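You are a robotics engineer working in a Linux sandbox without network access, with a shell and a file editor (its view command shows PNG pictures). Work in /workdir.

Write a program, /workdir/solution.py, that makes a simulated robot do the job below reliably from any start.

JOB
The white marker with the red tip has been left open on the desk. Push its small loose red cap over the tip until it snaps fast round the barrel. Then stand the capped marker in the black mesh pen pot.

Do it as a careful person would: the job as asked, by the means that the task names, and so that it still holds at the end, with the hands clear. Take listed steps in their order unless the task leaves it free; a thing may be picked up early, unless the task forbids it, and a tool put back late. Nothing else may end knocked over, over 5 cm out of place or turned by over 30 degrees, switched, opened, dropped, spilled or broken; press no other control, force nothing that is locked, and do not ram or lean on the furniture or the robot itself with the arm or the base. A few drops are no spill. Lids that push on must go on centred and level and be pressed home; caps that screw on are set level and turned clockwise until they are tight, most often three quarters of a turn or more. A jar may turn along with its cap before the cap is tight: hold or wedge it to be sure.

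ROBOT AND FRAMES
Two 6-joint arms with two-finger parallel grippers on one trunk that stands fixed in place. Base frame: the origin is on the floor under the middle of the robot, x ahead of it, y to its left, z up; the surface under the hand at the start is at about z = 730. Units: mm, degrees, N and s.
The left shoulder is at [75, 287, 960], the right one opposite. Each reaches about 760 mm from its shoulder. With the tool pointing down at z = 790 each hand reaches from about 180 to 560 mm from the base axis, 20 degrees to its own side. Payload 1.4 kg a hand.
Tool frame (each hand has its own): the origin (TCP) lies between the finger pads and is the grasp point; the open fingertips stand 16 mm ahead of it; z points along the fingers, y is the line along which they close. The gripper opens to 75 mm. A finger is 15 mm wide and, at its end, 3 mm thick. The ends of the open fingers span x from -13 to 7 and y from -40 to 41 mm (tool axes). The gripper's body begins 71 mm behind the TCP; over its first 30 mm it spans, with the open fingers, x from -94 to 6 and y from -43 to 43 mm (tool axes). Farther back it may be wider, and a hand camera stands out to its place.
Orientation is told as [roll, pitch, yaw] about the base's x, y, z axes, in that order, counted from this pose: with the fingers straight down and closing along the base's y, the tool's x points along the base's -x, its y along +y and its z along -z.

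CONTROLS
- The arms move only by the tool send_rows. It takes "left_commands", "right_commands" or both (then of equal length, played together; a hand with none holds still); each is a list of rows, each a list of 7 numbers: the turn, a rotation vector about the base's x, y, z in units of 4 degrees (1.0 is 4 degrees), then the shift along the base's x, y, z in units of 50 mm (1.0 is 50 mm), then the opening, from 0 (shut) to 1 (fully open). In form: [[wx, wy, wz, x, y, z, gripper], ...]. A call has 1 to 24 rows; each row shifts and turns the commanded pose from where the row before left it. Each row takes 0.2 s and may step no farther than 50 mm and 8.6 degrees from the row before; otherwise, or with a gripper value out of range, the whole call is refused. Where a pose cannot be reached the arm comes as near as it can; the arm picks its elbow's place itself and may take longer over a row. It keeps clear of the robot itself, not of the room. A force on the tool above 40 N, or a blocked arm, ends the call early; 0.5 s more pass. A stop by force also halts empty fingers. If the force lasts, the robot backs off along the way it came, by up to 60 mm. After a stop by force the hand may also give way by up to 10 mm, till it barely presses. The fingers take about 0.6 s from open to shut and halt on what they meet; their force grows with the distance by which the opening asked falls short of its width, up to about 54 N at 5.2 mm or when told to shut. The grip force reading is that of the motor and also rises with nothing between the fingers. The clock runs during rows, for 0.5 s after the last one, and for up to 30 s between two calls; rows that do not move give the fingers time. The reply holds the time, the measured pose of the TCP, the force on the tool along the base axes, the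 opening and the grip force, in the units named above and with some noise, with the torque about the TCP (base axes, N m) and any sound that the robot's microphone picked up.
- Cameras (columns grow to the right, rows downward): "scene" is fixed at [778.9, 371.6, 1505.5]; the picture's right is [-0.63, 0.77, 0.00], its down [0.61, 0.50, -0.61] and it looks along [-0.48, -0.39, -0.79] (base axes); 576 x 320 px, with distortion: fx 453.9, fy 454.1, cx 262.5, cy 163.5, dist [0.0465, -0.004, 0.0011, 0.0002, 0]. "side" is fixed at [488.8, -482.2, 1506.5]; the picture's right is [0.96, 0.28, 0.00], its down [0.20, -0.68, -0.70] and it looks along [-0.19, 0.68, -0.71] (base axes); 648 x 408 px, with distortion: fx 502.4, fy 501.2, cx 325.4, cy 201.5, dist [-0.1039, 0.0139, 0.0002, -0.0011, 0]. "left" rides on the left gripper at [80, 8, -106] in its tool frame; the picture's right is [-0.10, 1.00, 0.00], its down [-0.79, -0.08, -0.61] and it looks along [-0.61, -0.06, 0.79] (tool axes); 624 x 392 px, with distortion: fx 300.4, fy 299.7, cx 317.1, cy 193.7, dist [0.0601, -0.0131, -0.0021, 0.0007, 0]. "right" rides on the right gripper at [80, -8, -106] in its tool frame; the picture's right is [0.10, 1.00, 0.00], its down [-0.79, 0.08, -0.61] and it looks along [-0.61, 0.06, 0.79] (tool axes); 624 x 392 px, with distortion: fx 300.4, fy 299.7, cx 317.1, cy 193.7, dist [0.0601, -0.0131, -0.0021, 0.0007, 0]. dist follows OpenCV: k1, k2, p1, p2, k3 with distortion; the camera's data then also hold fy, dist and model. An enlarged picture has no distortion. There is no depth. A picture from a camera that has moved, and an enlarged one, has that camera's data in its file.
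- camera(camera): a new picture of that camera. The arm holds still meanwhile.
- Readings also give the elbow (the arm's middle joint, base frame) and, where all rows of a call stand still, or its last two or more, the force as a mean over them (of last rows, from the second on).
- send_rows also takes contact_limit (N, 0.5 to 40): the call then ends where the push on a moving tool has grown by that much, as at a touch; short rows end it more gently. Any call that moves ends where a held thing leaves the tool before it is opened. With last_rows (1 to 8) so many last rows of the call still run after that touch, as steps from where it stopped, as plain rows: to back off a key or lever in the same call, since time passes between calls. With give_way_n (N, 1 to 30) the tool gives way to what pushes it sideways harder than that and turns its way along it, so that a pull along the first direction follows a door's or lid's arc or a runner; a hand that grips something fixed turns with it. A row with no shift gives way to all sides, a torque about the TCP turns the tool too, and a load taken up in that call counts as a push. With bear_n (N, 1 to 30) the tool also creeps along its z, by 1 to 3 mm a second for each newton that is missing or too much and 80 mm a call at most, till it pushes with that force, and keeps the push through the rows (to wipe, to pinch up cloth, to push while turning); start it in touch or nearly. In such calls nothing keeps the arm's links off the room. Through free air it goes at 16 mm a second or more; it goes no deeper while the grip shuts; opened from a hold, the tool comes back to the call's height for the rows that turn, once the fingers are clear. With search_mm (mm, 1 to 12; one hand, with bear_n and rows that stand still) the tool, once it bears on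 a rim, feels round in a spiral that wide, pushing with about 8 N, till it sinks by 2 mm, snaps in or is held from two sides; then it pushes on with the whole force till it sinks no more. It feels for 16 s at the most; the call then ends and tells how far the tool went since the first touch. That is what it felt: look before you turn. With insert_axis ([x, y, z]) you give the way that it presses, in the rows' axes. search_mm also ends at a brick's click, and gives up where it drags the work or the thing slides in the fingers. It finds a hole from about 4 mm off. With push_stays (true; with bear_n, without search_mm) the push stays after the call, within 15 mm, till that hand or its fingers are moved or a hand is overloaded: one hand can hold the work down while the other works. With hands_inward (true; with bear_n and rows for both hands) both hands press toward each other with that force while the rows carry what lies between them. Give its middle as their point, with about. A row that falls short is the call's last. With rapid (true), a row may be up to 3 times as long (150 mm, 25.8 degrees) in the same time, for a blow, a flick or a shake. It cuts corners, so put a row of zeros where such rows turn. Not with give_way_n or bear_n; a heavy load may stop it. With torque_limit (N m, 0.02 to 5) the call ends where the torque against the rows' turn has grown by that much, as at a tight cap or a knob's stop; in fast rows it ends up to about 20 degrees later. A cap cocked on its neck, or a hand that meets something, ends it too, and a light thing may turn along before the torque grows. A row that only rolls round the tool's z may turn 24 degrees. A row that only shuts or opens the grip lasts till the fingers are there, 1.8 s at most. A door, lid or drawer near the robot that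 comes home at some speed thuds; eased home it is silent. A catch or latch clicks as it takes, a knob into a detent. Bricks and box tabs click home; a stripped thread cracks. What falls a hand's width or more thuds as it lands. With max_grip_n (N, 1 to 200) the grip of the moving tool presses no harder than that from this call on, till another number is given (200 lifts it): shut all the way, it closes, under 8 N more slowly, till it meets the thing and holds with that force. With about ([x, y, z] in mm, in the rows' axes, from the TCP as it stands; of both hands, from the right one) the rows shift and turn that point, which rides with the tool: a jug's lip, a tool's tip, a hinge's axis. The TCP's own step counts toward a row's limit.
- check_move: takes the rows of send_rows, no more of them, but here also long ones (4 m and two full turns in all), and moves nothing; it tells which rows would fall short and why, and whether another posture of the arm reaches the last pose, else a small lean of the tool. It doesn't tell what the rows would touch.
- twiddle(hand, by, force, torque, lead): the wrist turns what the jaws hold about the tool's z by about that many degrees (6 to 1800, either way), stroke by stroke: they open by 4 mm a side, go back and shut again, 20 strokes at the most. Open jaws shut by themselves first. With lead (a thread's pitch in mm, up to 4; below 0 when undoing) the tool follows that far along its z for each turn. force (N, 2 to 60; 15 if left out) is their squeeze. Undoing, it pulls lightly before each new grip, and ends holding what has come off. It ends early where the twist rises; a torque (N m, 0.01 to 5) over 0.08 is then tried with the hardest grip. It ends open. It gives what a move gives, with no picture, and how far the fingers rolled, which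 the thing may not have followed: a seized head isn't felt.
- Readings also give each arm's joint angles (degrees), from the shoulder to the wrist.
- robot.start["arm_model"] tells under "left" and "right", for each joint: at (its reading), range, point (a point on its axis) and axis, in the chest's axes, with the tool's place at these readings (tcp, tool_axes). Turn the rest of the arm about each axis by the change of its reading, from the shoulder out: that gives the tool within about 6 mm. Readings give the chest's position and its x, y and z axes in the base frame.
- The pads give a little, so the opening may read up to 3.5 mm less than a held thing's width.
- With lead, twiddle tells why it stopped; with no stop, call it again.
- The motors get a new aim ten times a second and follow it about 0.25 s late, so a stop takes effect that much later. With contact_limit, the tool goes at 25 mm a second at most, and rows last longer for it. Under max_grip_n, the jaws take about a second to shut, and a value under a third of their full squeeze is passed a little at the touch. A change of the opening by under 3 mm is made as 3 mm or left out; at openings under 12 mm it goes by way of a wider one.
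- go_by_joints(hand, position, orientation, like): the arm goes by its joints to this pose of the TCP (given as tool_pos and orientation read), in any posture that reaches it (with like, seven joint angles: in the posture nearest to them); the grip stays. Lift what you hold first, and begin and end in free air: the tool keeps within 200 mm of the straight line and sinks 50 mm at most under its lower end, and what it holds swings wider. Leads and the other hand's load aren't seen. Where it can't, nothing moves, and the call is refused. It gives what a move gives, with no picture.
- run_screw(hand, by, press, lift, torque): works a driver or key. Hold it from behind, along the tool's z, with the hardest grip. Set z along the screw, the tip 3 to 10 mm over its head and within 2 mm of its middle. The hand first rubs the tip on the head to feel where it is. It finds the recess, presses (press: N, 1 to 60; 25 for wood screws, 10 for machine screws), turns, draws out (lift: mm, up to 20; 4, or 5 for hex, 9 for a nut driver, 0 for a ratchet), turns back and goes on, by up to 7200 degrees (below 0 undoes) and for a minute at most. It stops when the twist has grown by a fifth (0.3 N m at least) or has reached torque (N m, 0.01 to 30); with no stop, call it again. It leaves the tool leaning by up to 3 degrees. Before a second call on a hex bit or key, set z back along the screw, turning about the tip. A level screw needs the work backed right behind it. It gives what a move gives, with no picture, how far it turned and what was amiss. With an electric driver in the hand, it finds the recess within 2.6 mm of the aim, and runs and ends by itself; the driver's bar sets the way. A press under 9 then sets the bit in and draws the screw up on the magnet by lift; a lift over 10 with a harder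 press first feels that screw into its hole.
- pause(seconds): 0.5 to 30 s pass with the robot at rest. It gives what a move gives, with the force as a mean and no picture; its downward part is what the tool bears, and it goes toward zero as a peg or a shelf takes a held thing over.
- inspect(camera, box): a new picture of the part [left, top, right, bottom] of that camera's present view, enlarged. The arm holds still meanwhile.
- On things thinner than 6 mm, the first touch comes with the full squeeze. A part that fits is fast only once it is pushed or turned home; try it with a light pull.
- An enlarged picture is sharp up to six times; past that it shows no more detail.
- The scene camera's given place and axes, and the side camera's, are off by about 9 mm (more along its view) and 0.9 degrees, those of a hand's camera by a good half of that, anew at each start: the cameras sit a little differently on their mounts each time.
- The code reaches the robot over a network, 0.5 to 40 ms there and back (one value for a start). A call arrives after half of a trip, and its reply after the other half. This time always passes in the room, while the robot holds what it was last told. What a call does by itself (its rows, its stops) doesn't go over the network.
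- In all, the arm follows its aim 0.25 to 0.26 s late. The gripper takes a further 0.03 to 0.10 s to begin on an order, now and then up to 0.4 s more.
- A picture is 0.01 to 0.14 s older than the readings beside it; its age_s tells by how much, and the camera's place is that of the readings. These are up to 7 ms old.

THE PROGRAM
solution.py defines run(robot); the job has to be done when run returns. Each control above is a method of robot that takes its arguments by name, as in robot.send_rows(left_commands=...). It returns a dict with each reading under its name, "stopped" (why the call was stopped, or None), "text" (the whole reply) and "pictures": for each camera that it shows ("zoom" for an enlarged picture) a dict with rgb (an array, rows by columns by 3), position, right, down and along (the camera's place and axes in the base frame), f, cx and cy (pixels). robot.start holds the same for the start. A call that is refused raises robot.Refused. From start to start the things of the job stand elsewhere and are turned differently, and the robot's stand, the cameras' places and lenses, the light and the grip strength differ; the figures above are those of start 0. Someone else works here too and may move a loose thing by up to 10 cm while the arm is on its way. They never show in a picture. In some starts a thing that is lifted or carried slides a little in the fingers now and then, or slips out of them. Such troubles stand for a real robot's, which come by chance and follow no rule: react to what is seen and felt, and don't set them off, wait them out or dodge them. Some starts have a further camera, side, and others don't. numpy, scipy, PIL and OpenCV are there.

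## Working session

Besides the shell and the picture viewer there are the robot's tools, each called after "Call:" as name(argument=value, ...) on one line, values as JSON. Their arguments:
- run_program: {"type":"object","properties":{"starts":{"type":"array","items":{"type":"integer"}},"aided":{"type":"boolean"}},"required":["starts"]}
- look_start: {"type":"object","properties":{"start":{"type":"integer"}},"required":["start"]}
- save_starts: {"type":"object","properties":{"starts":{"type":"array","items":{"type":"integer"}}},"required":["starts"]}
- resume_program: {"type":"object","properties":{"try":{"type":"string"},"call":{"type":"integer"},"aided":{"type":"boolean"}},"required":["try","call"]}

Start 0 reads:
t: 0.0
left_tool_pos: [249.7, 108.7, 1019.4]
left_orientation: [-0.5, 0.1, -0.2]
left_wrist_force: [0.8, -0.4, 0.2]
left_torque: [-0.03, 0.03, 0.01]
left_finger_gap: 75.0
left_finger_force: 0.1
left_joint angles: [39.1, 6.9, 0.0, 88.3, 84.6, 89.6, 39.0]
left_elbow: [99.9, 267.0, 1222.0]
right_tool_pos: [257.9, -90.6, 1018.9]
right_orientation: [-0.1, -0.2, 0.2]
right_wrist_force: [0.4, -0.4, 0.1]
right_torque: [-0.02, -0.01, -0.04]
right_finger_gap: 75.0
right_finger_force: 0.0
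right_joint angles: [41.0, 11.0, 0.0, 83.5, 85.3, 90.2, 40.8]
right_elbow: [112.9, -254.0, 1219.1]
chest position: [0.2, -0.1, 960.0]
chest axes: [[1.0, -0.0002, 0.0], [0.0002, 1.0, 0.0], [0.0, 0.0, 1.0]]
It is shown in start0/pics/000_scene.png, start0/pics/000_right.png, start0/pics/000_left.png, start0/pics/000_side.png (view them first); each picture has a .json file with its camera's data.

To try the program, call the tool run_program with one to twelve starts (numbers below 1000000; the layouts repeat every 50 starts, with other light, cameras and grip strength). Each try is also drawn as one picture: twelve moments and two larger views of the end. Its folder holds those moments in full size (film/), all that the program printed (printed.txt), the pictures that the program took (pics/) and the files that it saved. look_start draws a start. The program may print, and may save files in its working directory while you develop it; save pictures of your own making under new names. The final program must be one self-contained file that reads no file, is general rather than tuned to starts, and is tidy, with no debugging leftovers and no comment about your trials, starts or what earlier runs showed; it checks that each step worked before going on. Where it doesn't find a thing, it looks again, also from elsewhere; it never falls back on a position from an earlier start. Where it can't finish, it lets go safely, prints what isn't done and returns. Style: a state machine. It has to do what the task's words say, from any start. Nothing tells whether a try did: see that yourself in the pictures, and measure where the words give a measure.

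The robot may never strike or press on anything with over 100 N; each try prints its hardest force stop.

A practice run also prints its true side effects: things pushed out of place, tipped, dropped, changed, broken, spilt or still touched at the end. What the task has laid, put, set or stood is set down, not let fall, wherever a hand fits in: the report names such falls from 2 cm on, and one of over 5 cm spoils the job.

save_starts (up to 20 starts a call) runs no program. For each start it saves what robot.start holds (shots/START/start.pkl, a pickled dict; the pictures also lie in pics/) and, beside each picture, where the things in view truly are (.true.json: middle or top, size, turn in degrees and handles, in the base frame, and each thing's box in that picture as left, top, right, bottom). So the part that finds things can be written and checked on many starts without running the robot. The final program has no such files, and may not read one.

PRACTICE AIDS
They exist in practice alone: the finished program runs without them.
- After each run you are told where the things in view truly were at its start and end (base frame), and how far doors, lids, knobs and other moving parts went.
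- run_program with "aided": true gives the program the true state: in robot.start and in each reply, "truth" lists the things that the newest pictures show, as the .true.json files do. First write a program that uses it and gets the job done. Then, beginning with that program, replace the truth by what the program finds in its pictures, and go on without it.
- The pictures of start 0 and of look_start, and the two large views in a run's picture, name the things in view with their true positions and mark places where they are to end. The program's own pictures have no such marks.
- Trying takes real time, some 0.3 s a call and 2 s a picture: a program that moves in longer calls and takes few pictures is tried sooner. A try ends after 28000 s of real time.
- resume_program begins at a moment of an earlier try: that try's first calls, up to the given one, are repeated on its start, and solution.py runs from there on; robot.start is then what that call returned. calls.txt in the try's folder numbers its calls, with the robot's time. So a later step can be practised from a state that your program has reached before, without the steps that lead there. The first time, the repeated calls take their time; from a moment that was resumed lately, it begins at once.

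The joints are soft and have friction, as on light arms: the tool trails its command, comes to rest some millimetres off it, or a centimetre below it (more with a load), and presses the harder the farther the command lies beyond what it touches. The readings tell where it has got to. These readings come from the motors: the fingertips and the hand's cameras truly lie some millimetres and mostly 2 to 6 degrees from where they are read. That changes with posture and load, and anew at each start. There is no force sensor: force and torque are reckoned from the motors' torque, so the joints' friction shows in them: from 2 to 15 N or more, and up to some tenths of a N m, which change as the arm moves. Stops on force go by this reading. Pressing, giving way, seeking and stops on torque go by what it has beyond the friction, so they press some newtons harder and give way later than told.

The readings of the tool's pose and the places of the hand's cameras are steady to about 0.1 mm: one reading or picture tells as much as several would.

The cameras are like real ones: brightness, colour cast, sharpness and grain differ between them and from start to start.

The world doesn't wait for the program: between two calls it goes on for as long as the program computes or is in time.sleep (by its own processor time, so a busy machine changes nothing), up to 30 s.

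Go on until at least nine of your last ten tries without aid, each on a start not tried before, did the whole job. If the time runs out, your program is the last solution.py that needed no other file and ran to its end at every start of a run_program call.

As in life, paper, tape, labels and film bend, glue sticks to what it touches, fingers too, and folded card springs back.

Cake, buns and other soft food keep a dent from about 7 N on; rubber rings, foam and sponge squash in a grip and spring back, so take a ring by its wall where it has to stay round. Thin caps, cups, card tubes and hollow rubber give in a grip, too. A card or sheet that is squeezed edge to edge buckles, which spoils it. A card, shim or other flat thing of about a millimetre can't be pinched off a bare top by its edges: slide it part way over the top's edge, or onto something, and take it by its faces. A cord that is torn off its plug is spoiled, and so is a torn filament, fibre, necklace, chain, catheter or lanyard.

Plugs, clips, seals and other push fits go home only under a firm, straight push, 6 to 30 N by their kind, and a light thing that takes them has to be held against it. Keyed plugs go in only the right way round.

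```bash
cd /workdir; ls -laR . | head -50; cat start0/pics/*.json; nproc; free -g; python3 -V; pip list 2>/dev/null
```

```text
.:
total 16
drwxr-xr-x  4 agent agent 4096 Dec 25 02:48 .
drwxr-xr-x 22 root  root  4096 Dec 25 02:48 ..
drwxr-xr-x  2 agent agent 4096 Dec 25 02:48 pics
drwxr-xr-x  3 agent agent 4096 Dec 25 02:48 start0

./pics:
total 8
drwxr-xr-x 2 agent agent 4096 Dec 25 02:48 .
drwxr-xr-x 4 agent agent 4096 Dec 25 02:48 ..

./start0:
total 12
drwxr-xr-x 3 agent agent 4096 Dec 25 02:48 .
drwxr-xr-x 4 agent agent 4096 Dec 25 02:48 ..
drwxr-xr-x 2 agent agent 4096 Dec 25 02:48 pics

./start0/pics:
total 1324
drwxr-xr-x 2 agent agent   4096 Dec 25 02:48 .
drwxr-xr-x 3 agent agent   4096 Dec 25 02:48 ..
-rw-r--r-- 1 agent agent    277 Jan  1  1970 000_left.json
-rw-r--r-- 1 agent agent 363150 Jan  1  1970 000_left.png
-rw-r--r-- 1 agent agent    276 Jan  1  1970 000_right.json
-rw-r--r-- 1 agent agent 293404 Jan  1  1970 000_right.png
-rw-r--r-- 1 agent agent    273 Jan  1  1970 000_scene.json
-rw-r--r-- 1 agent agent 299562 Jan  1  1970 000_scene.png
-rw-r--r-- 1 agent agent    275 Jan  1  1970 000_side.json
-rw-r--r-- 1 agent agent 366526 Jan  1  1970 000_side.png
{"position": [170.2, 116.9, 1124.6], "right": [0.1013, 0.9948, -0.0077], "down": [0.7885, -0.0755, 0.6104], "along": [0.6066, -0.0679, -0.7921], "f": 300.4, "cx": 317.1, "cy": 193.7, "fy": 299.7, "dist": [0.0601, -0.0131, -0.0021, 0.0007, 0], "model": "radial", "age_s": 0.035}{"position": [176.1, -100.2, 1124.5], "right": [-0.1004, 0.995, -0.0015], "down": [0.7848, 0.0802, 0.6146], "along": [0.6116, 0.0605, -0.7889], "f": 300.4, "cx": 317.1, "cy": 193.7, "fy": 299.7, "dist": [0.0601, -0.0131, -0.0021, 0.0007, 0], "model": "radial", "age_s": 0.022}{"position": [778.9, 371.6, 1505.5], "right": [-0.6327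, 0.7744, 0.0], "down": [0.6109, 0.4992, -0.6145], "along": [-0.4758, -0.3888, -0.7889], "f": 453.9, "cx": 262.5, "cy": 163.5, "fy": 454.1, "dist": [0.0465, -0.004, 0.0011, 0.0002, 0], "model": "radial", "age_s": 0.049}{"position": [488.8, -482.2, 1506.5], "right": [0.9613, 0.2756, 0.0], "down": [0.1962, -0.6842, -0.7024], "along": [-0.1936, 0.6752, -0.7118], "f": 502.4, "cx": 325.4, "cy": 201.5, "fy": 501.2, "dist": [-0.1039, 0.0139, 0.0002, -0.0011, 0], "model": "radial", "age_s": 0.028}2
               total        used        free      shared  buff/cache   available
Mem:               3           0           3           0           0           3
Swap:              0           0           0
Python 3.13.15
```

View /workdir/start0/pics/000_scene.png

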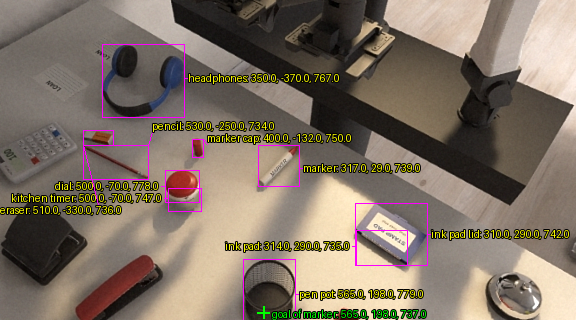

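View /workdir/start0/pics/000_right.png

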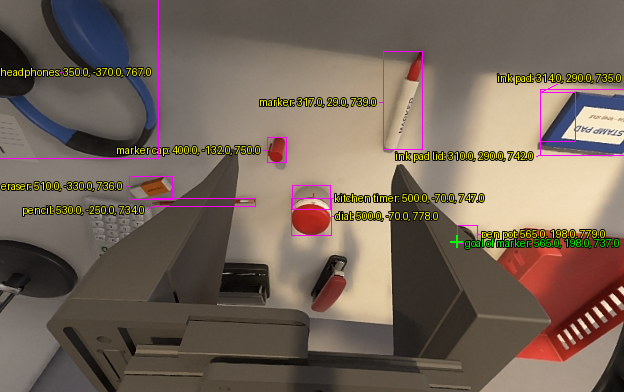

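View /workdir/start0/pics/000_left.png

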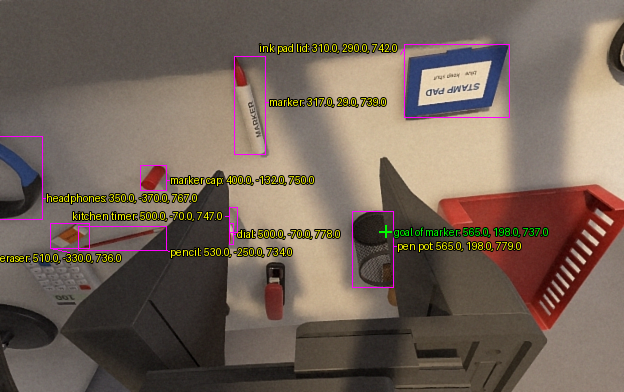

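View /workdir/start0/pics/000_side.png

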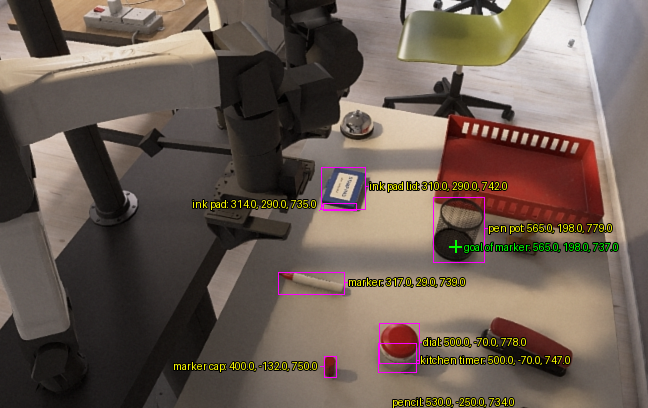

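Call:
save_starts(starts=[0,1,2,3,4,5,6,7,8,9,10,11,12,13,14,15,16,17,18,19])

```text
shots/0: start.pkl, pics/000_scene.true.json, pics/000_right.true.json, pics/000_left.true.json, pics/000_side.true.json
shots/1: start.pkl, pics/000_scene.true.json, pics/000_right.true.json, pics/000_left.true.json, pics/000_side.true.json
shots/2: start.pkl, pics/000_scene.true.json, pics/000_right.true.json, pics/000_left.true.json, pics/000_side.true.json
shots/3: start.pkl, pics/000_scene.true.json, pics/000_right.true.json, pics/000_left.true.json, pics/000_side.true.json
shots/4: start.pkl, pics/000_scene.true.json, pics/000_right.true.json, pics/000_left.true.json, pics/000_side.true.json
shots/5: start.pkl, pics/000_scene.true.json, pics/000_right.true.json, pics/000_left.true.json, pics/000_side.true.json
shots/6: start.pkl, pics/000_scene.true.json, pics/000_right.true.json, pics/000_left.true.json, pics/000_side.true.json
shots/7: start.pkl, pics/000_scene.true.json, pics/000_right.true.json, pics/000_left.true.json, pics/000_side.true.json
shots/8: start.pkl, pics/000_scene.true.json, pics/000_right.true.json, pics/000_left.true.json, pics/000_side.true.json
shots/9: start.pkl, pics/000_scene.true.json, pics/000_right.true.json, pics/000_left.true.json, pics/000_side.true.json
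shots/10: start.pkl, pics/000_scene.true.json, pics/000_right.true.json, pics/000_left.true.json, pics/000_side.true.json
shots/11: start.pkl, pics/000_scene.true.json, pics/000_right.true.json, pics/000_left.true.json, pics/000_side.true.json
shots/12: start.pkl, pics/000_scene.true.json, pics/000_right.true.json, pics/000_left.true.json, pics/000_side.true.json
shots/13: start.pkl, pics/000_scene.true.json, pics/000_right.true.json, pics/000_left.true.json, pics/000_side.true.json
shots/14: start.pkl, pics/000_scene.true.json, pics/000_right.true.json, pics/000_left.true.json, pics/000_side.true.json
shots/15: start.pkl, pics/000_scene.true.json, pics/000_right.true.json, pics/000_left.true.json, pics/000_side.true.json
shots/16: start.pkl, pics/000_scene.true.json, pics/000_right.true.json, pics/000_left.true.json, pics/000_side.true.json
shots/17: start.pkl, pics/000_scene.true.json, pics/000_right.true.json, pics/000_left.true.json, pics/000_side.true.json
shots/18: start.pkl, pics/000_scene.true.json, pics/000_right.true.json, pics/000_left.true.json, pics/000_side.true.json
shots/19: start.pkl, pics/000_scene.true.json, pics/000_right.true.json, pics/000_left.true.json, pics/000_side.true.json
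```

```bash
cd /workdir; ls shots/0 shots/0/pics; cat shots/0/pics/000_scene.true.json; echo; python3 -c "
import pickle
d=pickle.load(open('shots/0/start.pkl','rb'))
for k,v in d.items():
    if k=='pictures':
        for c,p in v.items(): print(c,{a:(b if a!='rgb' else b.shape) for a,b in p.items()})
    else: print(k,repr(v))
"; python3 -c "import numpy,scipy,cv2,PIL;print(numpy.__version__,scipy.__version__,cv2.__version__,PIL.__version__)"; python3 -c "import torch" ; python3 -c "import sklearn"; python3 -c "import matplotlib"; which gcc g++
```

```text
shots/0:
pics
start.pkl

shots/0/pics:
000_left.json
000_left.png
000_left.true.json
000_right.json
000_right.png
000_right.true.json
000_scene.json
000_scene.png
000_scene.true.json
000_side.json
000_side.png
000_side.true.json
{"time_s": 0.0, "things": [{"name": "marker", "centre": [317.0, 29.0, 739.0], "size": [18.0, 18.0, 127.0], "yaw": -90.0, "tilt": 90, "foot_top_z": [726.0, 752.0], "box": [258, 145, 299, 186]}, {"name": "pen pot", "centre": [565.0, 198.0, 779.0], "size": [80.0, 80.0, 98.0], "yaw": -112.0, "tilt": 0, "foot_top_z": [730.0, 828.0], "box": [243, 259, 295, 331]}, {"name": "marker cap", "centre": [400.0, -132.0, 750.0], "size": [21.0, 18.0, 40.0], "yaw": -90.0, "tilt": 0, "foot_top_z": [730.0, 770.0], "box": [192, 139, 203, 157]}, {"name": "ink pad lid", "centre": [310.0, 290.0, 742.0], "handles": [[276.0, 290.0, 743.0]], "moves": "turns", "axis": [0.0, 1.0, 0.0], "pivot": [350.0, 290.0, 741.0], "now": -0.0, "shut_open": [0.0, 170.0], "box": [355, 203, 427, 265]}, {"name": "ink pad", "centre": [314.0, 290.0, 735.0], "size": [108.0, 70.0, 11.0], "yaw": -90.0, "tilt": 0, "foot_top_z": [730.0, 741.0], "box": [356, 230, 407, 265]}, {"name": "dial", "centre": [500.0, -70.0, 778.0], "moves": "turns", "axis":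 [0.0, 0.0, -1.0], "pivot": [500.0, -70.0, 769.0], "now": 0.0, "shut_open": [0.0, 355.0], "box": [165, 170, 199, 202]}, {"name": "kitchen timer", "centre": [500.0, -70.0, 747.0], "size": [62.0, 62.0, 34.0], "yaw": -90.0, "tilt": 0, "foot_top_z": [730.0, 764.0], "box": [168, 188, 201, 211]}, {"name": "headphones", "centre": [350.0, -370.0, 767.0], "size": [165.0, 183.0, 73.0], "yaw": -70.0, "tilt": 0, "foot_top_z": [730.0, 803.0], "handles": [[430.0, -341.0, 747.0]], "box": [102, 44, 184, 117]}, {"name": "pencil", "centre": [530.0, -250.0, 734.0], "size": [172.0, 8.0, 8.0], "yaw": -80.0, "tilt": 0, "foot_top_z": [730.0, 738.0], "box": [83, 145, 148, 179]}, {"name": "eraser", "centre": [510.0, -330.0, 736.0], "size": [62.0, 22.0, 12.0], "yaw": -65.0, "tilt": 0, "foot_top_z": [730.0, 742.0], "box": [83, 130, 113, 145]}]}
stopped None
text 't: 0.0\nleft_tool_pos: [249.7, 108.7, 1019.4]\nleft_orientation: [-0.5, 0.1, -0.2]\nleft_wrist_force: [0.8, -0.4, 0.2]\nleft_torque: [-0.03, 0.03, 0.01]\nleft_finger_gap: 75.0\nleft_finger_force: 0.1\nleft_joint angles: [39.1, 6.9, 0.0, 88.3, 84.6, 89.6, 39.0]\nleft_elbow: [99.9, 267.0, 1222.0]\nright_tool_pos: [257.9, -90.6, 1018.9]\nright_orientation: [-0.1, -0.2, 0.2]\nright_wrist_force: [0.4, -0.4, 0.1]\nright_torque: [-0.02, -0.01, -0.04]\nright_finger_gap: 75.0\nright_finger_force: 0.0\nright_joint angles: [41.0, 11.0, 0.0, 83.5, 85.3, 90.2, 40.8]\nright_elbow: [112.9, -254.0, 1219.1]\nchest position: [0.2, -0.1, 960.0]\nchest axes: [[1.0, -0.0002, 0.0], [0.0002, 1.0, 0.0], [0.0, 0.0, 1.0]]'
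t 0.0
left_tool_pos [249.7, 108.7, 1019.4]
left_orientation [-0.5, 0.1, -0.2]
left_wrist_force [0.8, -0.4, 0.2]
left_torque [-0.03, 0.03, 0.01]
left_finger_gap 75.0
left_finger_force 0.1
left_joint angles [39.1, 6.9, 0.0, 88.3, 84.6, 89.6, 39.0]
left_elbow [99.9, 267.0, 1222.0]
right_tool_pos [257.9, -90.6, 1018.9]
right_orientation [-0.1, -0.2, 0.2]
right_wrist_force [0.4, -0.4, 0.1]
right_torque [-0.02, -0.01, -0.04]
right_finger_gap 75.0
right_finger_force 0.0
right_joint angles [41.0, 11.0, 0.0, 83.5, 85.3, 90.2, 40.8]
right_elbow [112.9, -254.0, 1219.1]
chest position [0.2, -0.1, 960.0]
chest axes [[1.0, -0.0002, 0.0], [0.0002, 1.0, 0.0], [0.0, 0.0, 1.0]]
scene {'position': array([ 778.9,  371.6, 1505.5]), 'right': array([-0.6327,  0.7744,  0.    ]), 'down': array([ 0.6109,  0.4992, -0.6145]), 'along': array([-0.4758, -0.3888, -0.7889]), 'f': 453.9, 'cx': 262.5, 'cy': 163.5, 'fy': 454.1, 'dist': array([ 0.0465, -0.004 ,  0.0011,  0.0002,  0.    ]), 'model': 'radial', 'age_s': 0.049, 'rgb': (320, 576, 3)}
right {'position': array([ 176.1, -100.2, 1124.5]), 'right': array([-0.1004,  0.995 , -0.0015]), 'down': array([0.7848, 0.0802, 0.6146]), 'along': array([ 0.6116,  0.0605, -0.7889]), 'f': 300.4, 'cx': 317.1, 'cy': 193.7, 'fy': 299.7, 'dist': array([ 0.0601, -0.0131, -0.0021,  0.0007,  0.    ]), 'model': 'radial', 'age_s': 0.022, 'rgb': (392, 624, 3)}
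left {'position': array([ 170.2,  116.9, 1124.6]), 'right': array([ 0.1013,  0.9948, -0.0077]), 'down': array([ 0.7885, -0.0755,  0.6104]), 'along': array([ 0.6066, -0.0679, -0.7921]), 'f': 300.4, 'cx': 317.1, 'cy': 193.7, 'fy': 299.7, 'dist': array([ 0.0601, -0.0131, -0.0021,  0.0007,  0.    ]), 'model': 'radial', 'age_s': 0.035, 'rgb': (392, 624, 3)}
side {'position': array([ 488.8, -482.2, 1506.5]), 'right': array([0.9613, 0.2756, 0.    ]), 'down': array([ 0.1962, -0.6842, -0.7024]), 'along': array([-0.1936,  0.6752, -0.7118]), 'f': 502.4, 'cx': 325.4, 'cy': 201.5, 'fy': 501.2, 'dist': array([-0.1039,  0.0139,  0.0002, -0.0011,  0.    ]), 'model': 'radial', 'age_s': 0.028, 'rgb': (408, 648, 3)}
arm_model {'left': {'at': [39.14, 6.9, 0.0, 88.3, 84.6, 89.58, 38.98], 'range': [[-148.0, 173.0], [-88.0, 118.0], [0.0, 0.0], [2.0, 175.0], [-88.0, 88.0], [2.0, 178.0], [-118.0, 118.0]], 'point': [[60.0, 300.0, -40.9], [75.5, 287.4, 0.0], [75.5, 287.4, 0.0], [100.1, 267.3, 262.1], [293.6, 109.9, 299.6], [324.4, 84.8, 225.8], [293.7, 109.5, 190.3]], 'axis': [[0.0, 0.0, -1.0], [0.6312, 0.7756, 0.0], [0.0, 0.0, 0.0], [0.6312, 0.7756, 0.0], [0.6312, 0.7756, 0.0], [0.7756, -0.6312, 0.0035], [0.002, 0.0079, 1.0]], 'slides': [False, False, False, False, False, False, False], 'tcp': [249.5, 108.6, 59.4], 'tool_axes': [[-1.0, 0.0027, 0.002], [0.0027, 1.0, -0.0079], [-0.002, -0.0079, -1.0]]}, 'right': {'at': [41.01, 11.04, 0.0, 83.5, 85.34, 90.23, 40.78], 'range': [[-148.0, 173.0], [-88.0, 118.0], [0.0, 0.0], [2.0, 175.0], [-88.0, 88.0], [2.0, 178.0], [-118.0, 118.0]], 'point': [[60.0, -300.0, -40.9], [75.1, -286.9, 0.0], [75.1, -286.9, 0.0], [113.2, -253.7, 259.1], [301.1, -90.3, 299.5], [331.0, -64.3, 225.6], [301.4, -90.3, 190.2]], 'axis': [[0.0, 0.0, 1.0], [-0.6562, 0.7546, 0.0], [0.0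, 0.0, 0.0], [-0.6562, 0.7546, 0.0], [-0.6562, 0.7546, 0.0], [-0.7546, -0.6562, -0.0021], [0.0042, -0.0017, -1.0]], 'slides': [False, False, False, False, False, False, False], 'tcp': [257.9, -90.7, 59.0], 'tool_axes': [[-1.0, -0.004, -0.0042], [-0.004, 1.0, -0.0017], [0.0042, -0.0017, -1.0]]}}
2.3.5 1.16.1 4.12.0 12.3.0Traceback (most recent call last):
  File "<string>", line 1, in <module>
    import torch
ModuleNotFoundError: No module named 'torch'
Traceback (most recent call last):
  File "<string>", line 1, in <module>
    import sklearn
ModuleNotFoundError: No module named 'sklearn'
Traceback (most recent call last):
  File "<string>", line 1, in <module>
    import matplotlib
ModuleNotFoundError: No module named 'matplotlib'
which: no gcc in (/usr/local/sbin:/usr/local/bin:/usr/sbin:/usr/bin:/sbin:/bin)
which: no g++ in (/usr/local/sbin:/usr/local/bin:/usr/sbin:/usr/bin:/sbin:/bin)
```

Call:
save_starts(starts=[20,21,22,23,24,25,26,27,28,29,30,31,32,33,34,35,36,37,38,39])

```text
shots/20: start.pkl, pics/000_scene.true.json, pics/000_right.true.json, pics/000_left.true.json, pics/000_side.true.json
shots/21: start.pkl, pics/000_scene.true.json, pics/000_right.true.json, pics/000_left.true.json, pics/000_side.true.json
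shots/22: start.pkl, pics/000_scene.true.json, pics/000_right.true.json, pics/000_left.true.json, pics/000_side.true.json
shots/23: start.pkl, pics/000_scene.true.json, pics/000_right.true.json, pics/000_left.true.json, pics/000_side.true.json
shots/24: start.pkl, pics/000_scene.true.json, pics/000_right.true.json, pics/000_left.true.json, pics/000_side.true.json
shots/25: start.pkl, pics/000_scene.true.json, pics/000_right.true.json, pics/000_left.true.json, pics/000_side.true.json
shots/26: start.pkl, pics/000_scene.true.json, pics/000_right.true.json, pics/000_left.true.json, pics/000_side.true.json
shots/27: start.pkl, pics/000_scene.true.json, pics/000_right.true.json, pics/000_left.true.json, pics/000_side.true.json
shots/28: start.pkl, pics/000_scene.true.json, pics/000_right.true.json, pics/000_left.true.json, pics/000_side.true.json
shots/29: start.pkl, pics/000_scene.true.json, pics/000_right.true.json, pics/000_left.true.json, pics/000_side.true.json
shots/30: start.pkl, pics/000_scene.true.json, pics/000_right.true.json, pics/000_left.true.json, pics/000_side.true.json
shots/31: start.pkl, pics/000_scene.true.json, pics/000_right.true.json, pics/000_left.true.json, pics/000_side.true.json
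shots/32: start.pkl, pics/000_scene.true.json, pics/000_right.true.json, pics/000_left.true.json, pics/000_side.true.json
shots/33: start.pkl, pics/000_scene.true.json, pics/000_right.true.json, pics/000_left.true.json, pics/000_side.true.json
shots/34: start.pkl, pics/000_scene.true.json, pics/000_right.true.json, pics/000_left.true.json, pics/000_side.true.json
shots/35: start.pkl, pics/000_scene.true.json, pics/000_right.true.json, pics/000_left.true.json, pics/000_side.true.json
shots/36: start.pkl, pics/000_scene.true.json, pics/000_right.true.json, pics/000_left.true.json, pics/000_side.true.json
shots/37: start.pkl, pics/000_scene.true.json, pics/000_right.true.json, pics/000_left.true.json, pics/000_side.true.json
shots/38: start.pkl, pics/000_scene.true.json, pics/000_right.true.json, pics/000_left.true.json, pics/000_side.true.json
shots/39: start.pkl, pics/000_scene.true.json, pics/000_right.true.json, pics/000_left.true.json, pics/000_side.true.json
```

```bash
cd /workdir; mkdir -p tools viz; cat > tools/summ.py <<'E'
import json,glob,pickle,os,numpy as np
for s in sorted(int(x) for x in os.listdir('shots')):
    th={}
    seen={}
    for f in glob.glob(f'shots/{s}/pics/*.true.json'):
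        cam=f.split('_')[-1].split('.')[0]
        for t in json.load(open(f))['things']:
            th[t['name']]=t; seen.setdefault(t['name'],[]).append(cam[:2])
    d=pickle.load(open(f'shots/{s}/start.pkl','rb'))
    o=f"{s:3d} {'S' if 'side' in d['pictures'] else '-'} "
    for n in ['marker','marker cap','pen pot']:
        t=th.get(n)
        o+=f" | {[int(x) for x in t['centre']]} {[int(x) for x in t['size']]} y{t['yaw']:.0f} t{t['tilt']} {len(seen[n])}" if t else ' | none'
    print(o)
E
python3 tools/summ.py
```

```text
  0 S  | [317, 29, 739] [18, 18, 127] y-90 t90 4 | [400, -132, 750] [21, 18, 40] y-90 t0 4 | [565, 198, 779] [80, 80, 98] y-112 t0 4
  1 S  | [316, -21, 739] [18, 18, 127] y-90 t90 4 | [400, -182, 750] [21, 18, 40] y-90 t0 4 | [478, 136, 779] [80, 80, 98] y18 t0 4
  2 S  | [417, 29, 739] [18, 18, 127] y-90 t90 4 | [500, -132, 750] [21, 18, 40] y-90 t0 4 | [630, 76, 779] [80, 80, 98] y121 t0 4
  3 S  | [416, -21, 739] [18, 18, 127] y-90 t90 4 | [500, -182, 750] [21, 18, 40] y-90 t0 4 | [553, 8, 779] [80, 80, 98] y108 t0 4
  4 S  | [367, 29, 739] [18, 18, 127] y-90 t90 4 | [450, -132, 750] [21, 18, 40] y-90 t0 4 | [621, 153, 779] [80, 80, 98] y91 t0 4
  5 S  | [367, 29, 739] [18, 18, 127] y-90 t90 4 | [450, -132, 750] [21, 18, 40] y-90 t0 4 | [499, 55, 779] [80, 80, 98] y-72 t0 4
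  6 S  | [366, -21, 739] [18, 18, 127] y-90 t90 4 | [450, -182, 750] [21, 18, 40] y-90 t0 4 | [626, 30, 779] [80, 80, 98] y176 t0 4
  7 S  | [366, -21, 739] [18, 18, 127] y-90 t90 4 | [450, -182, 750] [21, 18, 40] y-90 t0 4 | [614, 88, 779] [80, 80, 98] y69 t0 4
  8 S  | [417, 29, 739] [18, 18, 127] y-90 t90 4 | [500, -132, 750] [21, 18, 40] y-90 t0 4 | [649, 217, 779] [80, 80, 98] y71 t0 4
  9 S  | [317, 79, 739] [18, 18, 127] y-90 t90 4 | [400, -82, 750] [21, 18, 40] y-90 t0 4 | [645, 193, 779] [80, 80, 98] y-110 t0 4
 10 S  | [366, -21, 739] [18, 18, 127] y-90 t90 4 | [450, -182, 750] [21, 18, 40] y-90 t0 4 | [458, 180, 779] [80, 80, 98] y-88 t0 4
 11 S  | [417, 29, 739] [18, 18, 127] y-90 t90 4 | [500, -132, 750] [21, 18, 40] y-90 t0 4 | [645, 58, 779] [80, 80, 98] y46 t0 4
 12 S  | [317, 29, 739] [18, 18, 127] y-90 t90 4 | [400, -132, 750] [21, 18, 40] y-90 t0 4 | [459, 156, 779] [80, 80, 98] y-8 t0 4
 13 S  | [316, -21, 739] [18, 18, 127] y-90 t90 4 | [400, -182, 750] [21, 18, 40] y-90 t0 4 | [640, 47, 779] [80, 80, 98] y34 t0 4
 14 S  | [366, -21, 739] [18, 18, 127] y-90 t90 4 | [450, -182, 750] [21, 18, 40] y-90 t0 4 | [465, 176, 779] [80, 80, 98] y29 t0 4
 15 S  | [367, 29, 739] [18, 18, 127] y-90 t90 4 | [450, -132, 750] [21, 18, 40] y-90 t0 4 | [594, 191, 779] [80, 80, 98] y-137 t0 4
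 16 S  | [316, 29, 739] [18, 18, 127] y-90 t90 4 | [400, -132, 750] [21, 18, 40] y-90 t0 4 | [562, 169, 779] [80, 80, 98] y-101 t0 4
 17 S  | [366, 29, 739] [18, 18, 127] y-90 t90 4 | [450, -132, 750] [21, 18, 40] y-90 t0 4 | [467, 107, 779] [80, 80, 98] y17 t0 4
 18 S  | [367, 29, 739] [18, 18, 127] y-90 t90 4 | [450, -132, 750] [21, 18, 40] y-90 t0 4 | [622, 42, 779] [80, 80, 98] y-167 t0 4
 19 S  | [316, 79, 739] [18, 18, 127] y-90 t90 4 | [400, -82, 750] [21, 18, 40] y-90 t0 4 | [516, 284, 779] [80, 80, 98] y91 t0 4
 20 S  | [366, -21, 739] [18, 18, 127] y-90 t90 4 | [450, -182, 750] [21, 18, 40] y-90 t0 4 | [622, 4, 779] [80, 80, 98] y3 t0 4
 21 S  | [366, 79, 739] [18, 18, 127] y-90 t90 4 | [450, -82, 750] [21, 18, 40] y-90 t0 4 | [476, 270, 779] [80, 80, 98] y-65 t0 4
 22 S  | [366, -21, 739] [18, 18, 127] y-90 t90 4 | [450, -182, 750] [21, 18, 40] y-90 t0 4 | [486, 174, 779] [80, 80, 98] y-150 t0 4
 23 S  | [367, 79, 739] [18, 18, 127] y-90 t90 4 | [450, -82, 750] [21, 18, 40] y-90 t0 4 | [528, 257, 779] [80, 80, 98] y143 t0 4
 24 S  | [416, -21, 739] [18, 18, 127] y-90 t90 4 | [500, -182, 750] [21, 18, 40] y-90 t0 4 | [722, 90, 779] [80, 80, 98] y50 t0 4
 25 S  | [366, -21, 739] [18, 18, 127] y-90 t90 4 | [450, -182, 750] [21, 18, 40] y-90 t0 4 | [471, 130, 779] [80, 80, 98] y-140 t0 4
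 26 S  | [417, 29, 739] [18, 18, 127] y-90 t90 4 | [500, -132, 750] [21, 18, 40] y-90 t0 4 | [522, 143, 779] [80, 80, 98] y130 t0 4
 27 S  | [317, 79, 739] [18, 18, 127] y-90 t90 4 | [400, -82, 750] [21, 18, 40] y-90 t0 4 | [551, 131, 779] [80, 80, 98] y-95 t0 4
 28 S  | [366, 29, 739] [18, 18, 127] y-90 t90 4 | [450, -132, 750] [21, 18, 40] y-90 t0 4 | [684, 101, 779] [80, 80, 98] y-136 t0 4
 29 S  | [366, 79, 739] [18, 18, 127] y-90 t90 4 | [450, -82, 750] [21, 18, 40] y-90 t0 4 | [535, 189, 779] [80, 80, 98] y-24 t0 4
 30 S  | [366, 29, 739] [18, 18, 127] y-90 t90 4 | [450, -132, 750] [21, 18, 40] y-90 t0 4 | [565, 93, 779] [80, 80, 98] y-155 t0 4
 31 S  | [317, 29, 739] [18, 18, 127] y-90 t90 4 | [400, -132, 750] [21, 18, 40] y-90 t0 4 | [578, 140, 779] [80, 80, 98] y21 t0 4
 32 S  | [367, 29, 739] [18, 18, 127] y-90 t90 4 | [450, -132, 750] [21, 18, 40] y-90 t0 4 | [628, 247, 779] [80, 80, 98] y-4 t0 4
 33 S  | [367, 29, 739] [18, 18, 127] y-90 t90 4 | [450, -132, 750] [21, 18, 40] y-90 t0 4 | [569, 91, 779] [80, 80, 98] y22 t0 4
 34 S  | [366, -21, 739] [18, 18, 127] y-90 t90 4 | [450, -182, 750] [21, 18, 40] y-90 t0 4 | [643, 39, 779] [80, 80, 98] y-112 t0 4
 35 S  | [366, -21, 739] [18, 18, 127] y-90 t90 4 | [450, -182, 750] [21, 18, 40] y-90 t0 4 | [603, 4, 779] [80, 80, 98] y-84 t0 4
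 36 S  | [417, 29, 739] [18, 18, 127] y-90 t90 4 | [500, -132, 750] [21, 18, 40] y-90 t0 4 | [640, 238, 779] [80, 80, 98] y2 t0 4
 37 S  | [367, 29, 739] [18, 18, 127] y-90 t90 4 | [450, -132, 750] [21, 18, 40] y-90 t0 4 | [565, 136, 779] [80, 80, 98] y146 t0 4
 38 S  | [316, 29, 739] [18, 18, 127] y-90 t90 4 | [400, -132, 750] [21, 18, 40] y-90 t0 4 | [530, 152, 779] [80, 80, 98] y43 t0 4
 39 S  | [367, 29, 739] [18, 18, 127] y-90 t90 4 | [450, -132, 750] [21, 18, 40] y-90 t0 4 | [643, 79, 779] [80, 80, 98] y83 t0 4
```

Call:
save_starts(starts=[40,41,42,43,44,45,46,47,48,49,50,51,52,53,54,55,56,57,58,59])

```text
shots/40: start.pkl, pics/000_scene.true.json, pics/000_right.true.json, pics/000_left.true.json, pics/000_side.true.json
shots/41: start.pkl, pics/000_scene.true.json, pics/000_right.true.json, pics/000_left.true.json, pics/000_side.true.json
shots/42: start.pkl, pics/000_scene.true.json, pics/000_right.true.json, pics/000_left.true.json, pics/000_side.true.json
shots/43: start.pkl, pics/000_scene.true.json, pics/000_right.true.json, pics/000_left.true.json, pics/000_side.true.json
shots/44: start.pkl, pics/000_scene.true.json, pics/000_right.true.json, pics/000_left.true.json, pics/000_side.true.json
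shots/45: start.pkl, pics/000_scene.true.json, pics/000_right.true.json, pics/000_left.true.json, pics/000_side.true.json
shots/46: start.pkl, pics/000_scene.true.json, pics/000_right.true.json, pics/000_left.true.json, pics/000_side.true.json
shots/47: start.pkl, pics/000_scene.true.json, pics/000_right.true.json, pics/000_left.true.json, pics/000_side.true.json
shots/48: start.pkl, pics/000_scene.true.json, pics/000_right.true.json, pics/000_left.true.json, pics/000_side.true.json
shots/49: start.pkl, pics/000_scene.true.json, pics/000_right.true.json, pics/000_left.true.json, pics/000_side.true.json
shots/50: start.pkl, pics/000_scene.true.json, pics/000_right.true.json, pics/000_left.true.json, pics/000_side.true.json
shots/51: start.pkl, pics/000_scene.true.json, pics/000_right.true.json, pics/000_left.true.json, pics/000_side.true.json
shots/52: start.pkl, pics/000_scene.true.json, pics/000_right.true.json, pics/000_left.true.json, pics/000_side.true.json
shots/53: start.pkl, pics/000_scene.true.json, pics/000_right.true.json, pics/000_left.true.json, pics/000_side.true.json
shots/54: start.pkl, pics/000_scene.true.json, pics/000_right.true.json, pics/000_left.true.json, pics/000_side.true.json
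shots/55: start.pkl, pics/000_scene.true.json, pics/000_right.true.json, pics/000_left.true.json, pics/000_side.true.json
shots/56: start.pkl, pics/000_scene.true.json, pics/000_right.true.json, pics/000_left.true.json, pics/000_side.true.json
shots/57: start.pkl, pics/000_scene.true.json, pics/000_right.true.json, pics/000_left.true.json, pics/000_side.true.json
shots/58: start.pkl, pics/000_scene.true.json, pics/000_right.true.json, pics/000_left.true.json, pics/000_side.true.json
shots/59: start.pkl, pics/000_scene.true.json, pics/000_right.true.json, pics/000_left.true.json, pics/000_side.true.json
```

```bash
cd /workdir; python3 tools/summ.py | tail -20; cat > tools/mont.py <<'E'
import sys,cv2,numpy as np
def mont(files,out,cols=3,w=None,labels=None):
    ims=[cv2.imread(f) if isinstance(f,str) else f for f in files]
    w=w or max(i.shape[1] for i in ims)
    ims=[cv2.resize(i,(w,int(i.shape[0]*w/i.shape[1])),interpolation=cv2.INTER_AREA if i.shape[1]>w else cv2.INTER_CUBIC) for i in ims]
    h=max(i.shape[0] for i in ims)
    rows=(len(ims)+cols-1)//cols
    M=np.zeros((rows*h,cols*w,3),np.uint8)
    for k,i in enumerate(ims):
        i=i.copy()
        lab=labels[k] if labels else (files[k][-28:] if isinstance(files[k],str) else str(k))
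        cv2.putText(i,lab,(3,14),0,0.45,(0,255,255),1)
        M[k//cols*h:k//cols*h+i.shape[0],k%cols*w:k%cols*w+w]=i
    cv2.imwrite(out,M)
if __name__=='__main__':
    mont(sys.argv[4:],sys.argv[1],int(sys.argv[2]),int(sys.argv[3]))
E
python3 tools/mont.py viz/a.png 3 576 shots/{1,2,3,5,8,9,10,19,21,24,28,33}/pics/000_scene.png;python3 tools/mont.py viz/b.png 3 576 shots/{1,2,3,5,8,9,10,19,21,24,28,33}/pics/000_left.png
```

```text
 40 S  | [366, -21, 739] [18, 18, 127] y-90 t90 4 | [450, -182, 750] [21, 18, 40] y-90 t0 4 | [535, 163, 779] [80, 80, 98] y-103 t0 4
 41 S  | [366, -21, 739] [18, 18, 127] y-90 t90 4 | [450, -182, 750] [21, 18, 40] y-90 t0 4 | [477, 80, 779] [80, 80, 98] y146 t0 4
 42 S  | [417, 29, 739] [18, 18, 127] y-90 t90 4 | [500, -132, 750] [21, 18, 40] y-90 t0 4 | [557, 83, 779] [80, 80, 98] y-87 t0 4
 43 S  | [367, 29, 739] [18, 18, 127] y-90 t90 4 | [450, -132, 750] [21, 18, 40] y-90 t0 4 | [695, 147, 779] [80, 80, 98] y-93 t0 4
 44 S  | [366, 29, 739] [18, 18, 127] y-90 t90 4 | [450, -132, 750] [21, 18, 40] y-90 t0 4 | [506, 142, 779] [80, 80, 98] y-95 t0 4
 45 S  | [367, 29, 739] [18, 18, 127] y-90 t90 4 | [450, -132, 750] [21, 18, 40] y-90 t0 4 | [589, 115, 779] [80, 80, 98] y162 t0 4
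 46 S  | [417, 29, 739] [18, 18, 127] y-90 t90 4 | [500, -132, 750] [21, 18, 40] y-90 t0 4 | [524, 152, 779] [80, 80, 98] y-78 t0 4
 47 S  | [367, 79, 739] [18, 18, 127] y-90 t90 4 | [450, -82, 750] [21, 18, 40] y-90 t0 4 | [626, 210, 779] [80, 80, 98] y106 t0 4
 48 S  | [316, -21, 739] [18, 18, 127] y-90 t90 4 | [400, -182, 750] [21, 18, 40] y-90 t0 4 | [660, 88, 779] [80, 80, 98] y72 t0 4
 49 S  | [417, 29, 739] [18, 18, 127] y-90 t90 4 | [500, -132, 750] [21, 18, 40] y-90 t0 4 | [521, 162, 779] [80, 80, 98] y-127 t0 4
 50 S  | [317, 29, 739] [18, 18, 127] y-90 t90 4 | [400, -132, 750] [21, 18, 40] y-90 t0 4 | [565, 198, 779] [80, 80, 98] y-112 t0 4
 51 S  | [316, -21, 739] [18, 18, 127] y-90 t90 4 | [400, -182, 750] [21, 18, 40] y-90 t0 4 | [478, 136, 779] [80, 80, 98] y18 t0 4
 52 S  | [417, 29, 739] [18, 18, 127] y-90 t90 4 | [500, -132, 750] [21, 18, 40] y-90 t0 4 | [630, 76, 779] [80, 80, 98] y121 t0 4
 53 S  | [416, -21, 739] [18, 18, 127] y-90 t90 4 | [500, -182, 750] [21, 18, 40] y-90 t0 4 | [553, 8, 779] [80, 80, 98] y108 t0 4
 54 S  | [367, 29, 739] [18, 18, 127] y-90 t90 4 | [450, -132, 750] [21, 18, 40] y-90 t0 4 | [621, 153, 779] [80, 80, 98] y91 t0 4
 55 S  | [366, 29, 739] [18, 18, 127] y-90 t90 4 | [450, -132, 750] [21, 18, 40] y-90 t0 4 | [499, 55, 779] [80, 80, 98] y-72 t0 4
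 56 S  | [366, -21, 739] [18, 18, 127] y-90 t90 4 | [450, -182, 750] [21, 18, 40] y-90 t0 4 | [626, 30, 779] [80, 80, 98] y176 t0 4
 57 S  | [366, -21, 739] [18, 18, 127] y-90 t90 4 | [450, -182, 750] [21, 18, 40] y-90 t0 4 | [614, 88, 779] [80, 80, 98] y69 t0 4
 58 S  | [417, 29, 739] [18, 18, 127] y-90 t90 4 | [500, -132, 750] [21, 18, 40] y-90 t0 4 | [649, 217, 779] [80, 80, 98] y71 t0 4
 59 S  | [316, 79, 739] [18, 18, 127] y-90 t90 4 | [400, -82, 750] [21, 18, 40] y-90 t0 4 | [645, 193, 779] [80, 80, 98] y-110 t0 4
```

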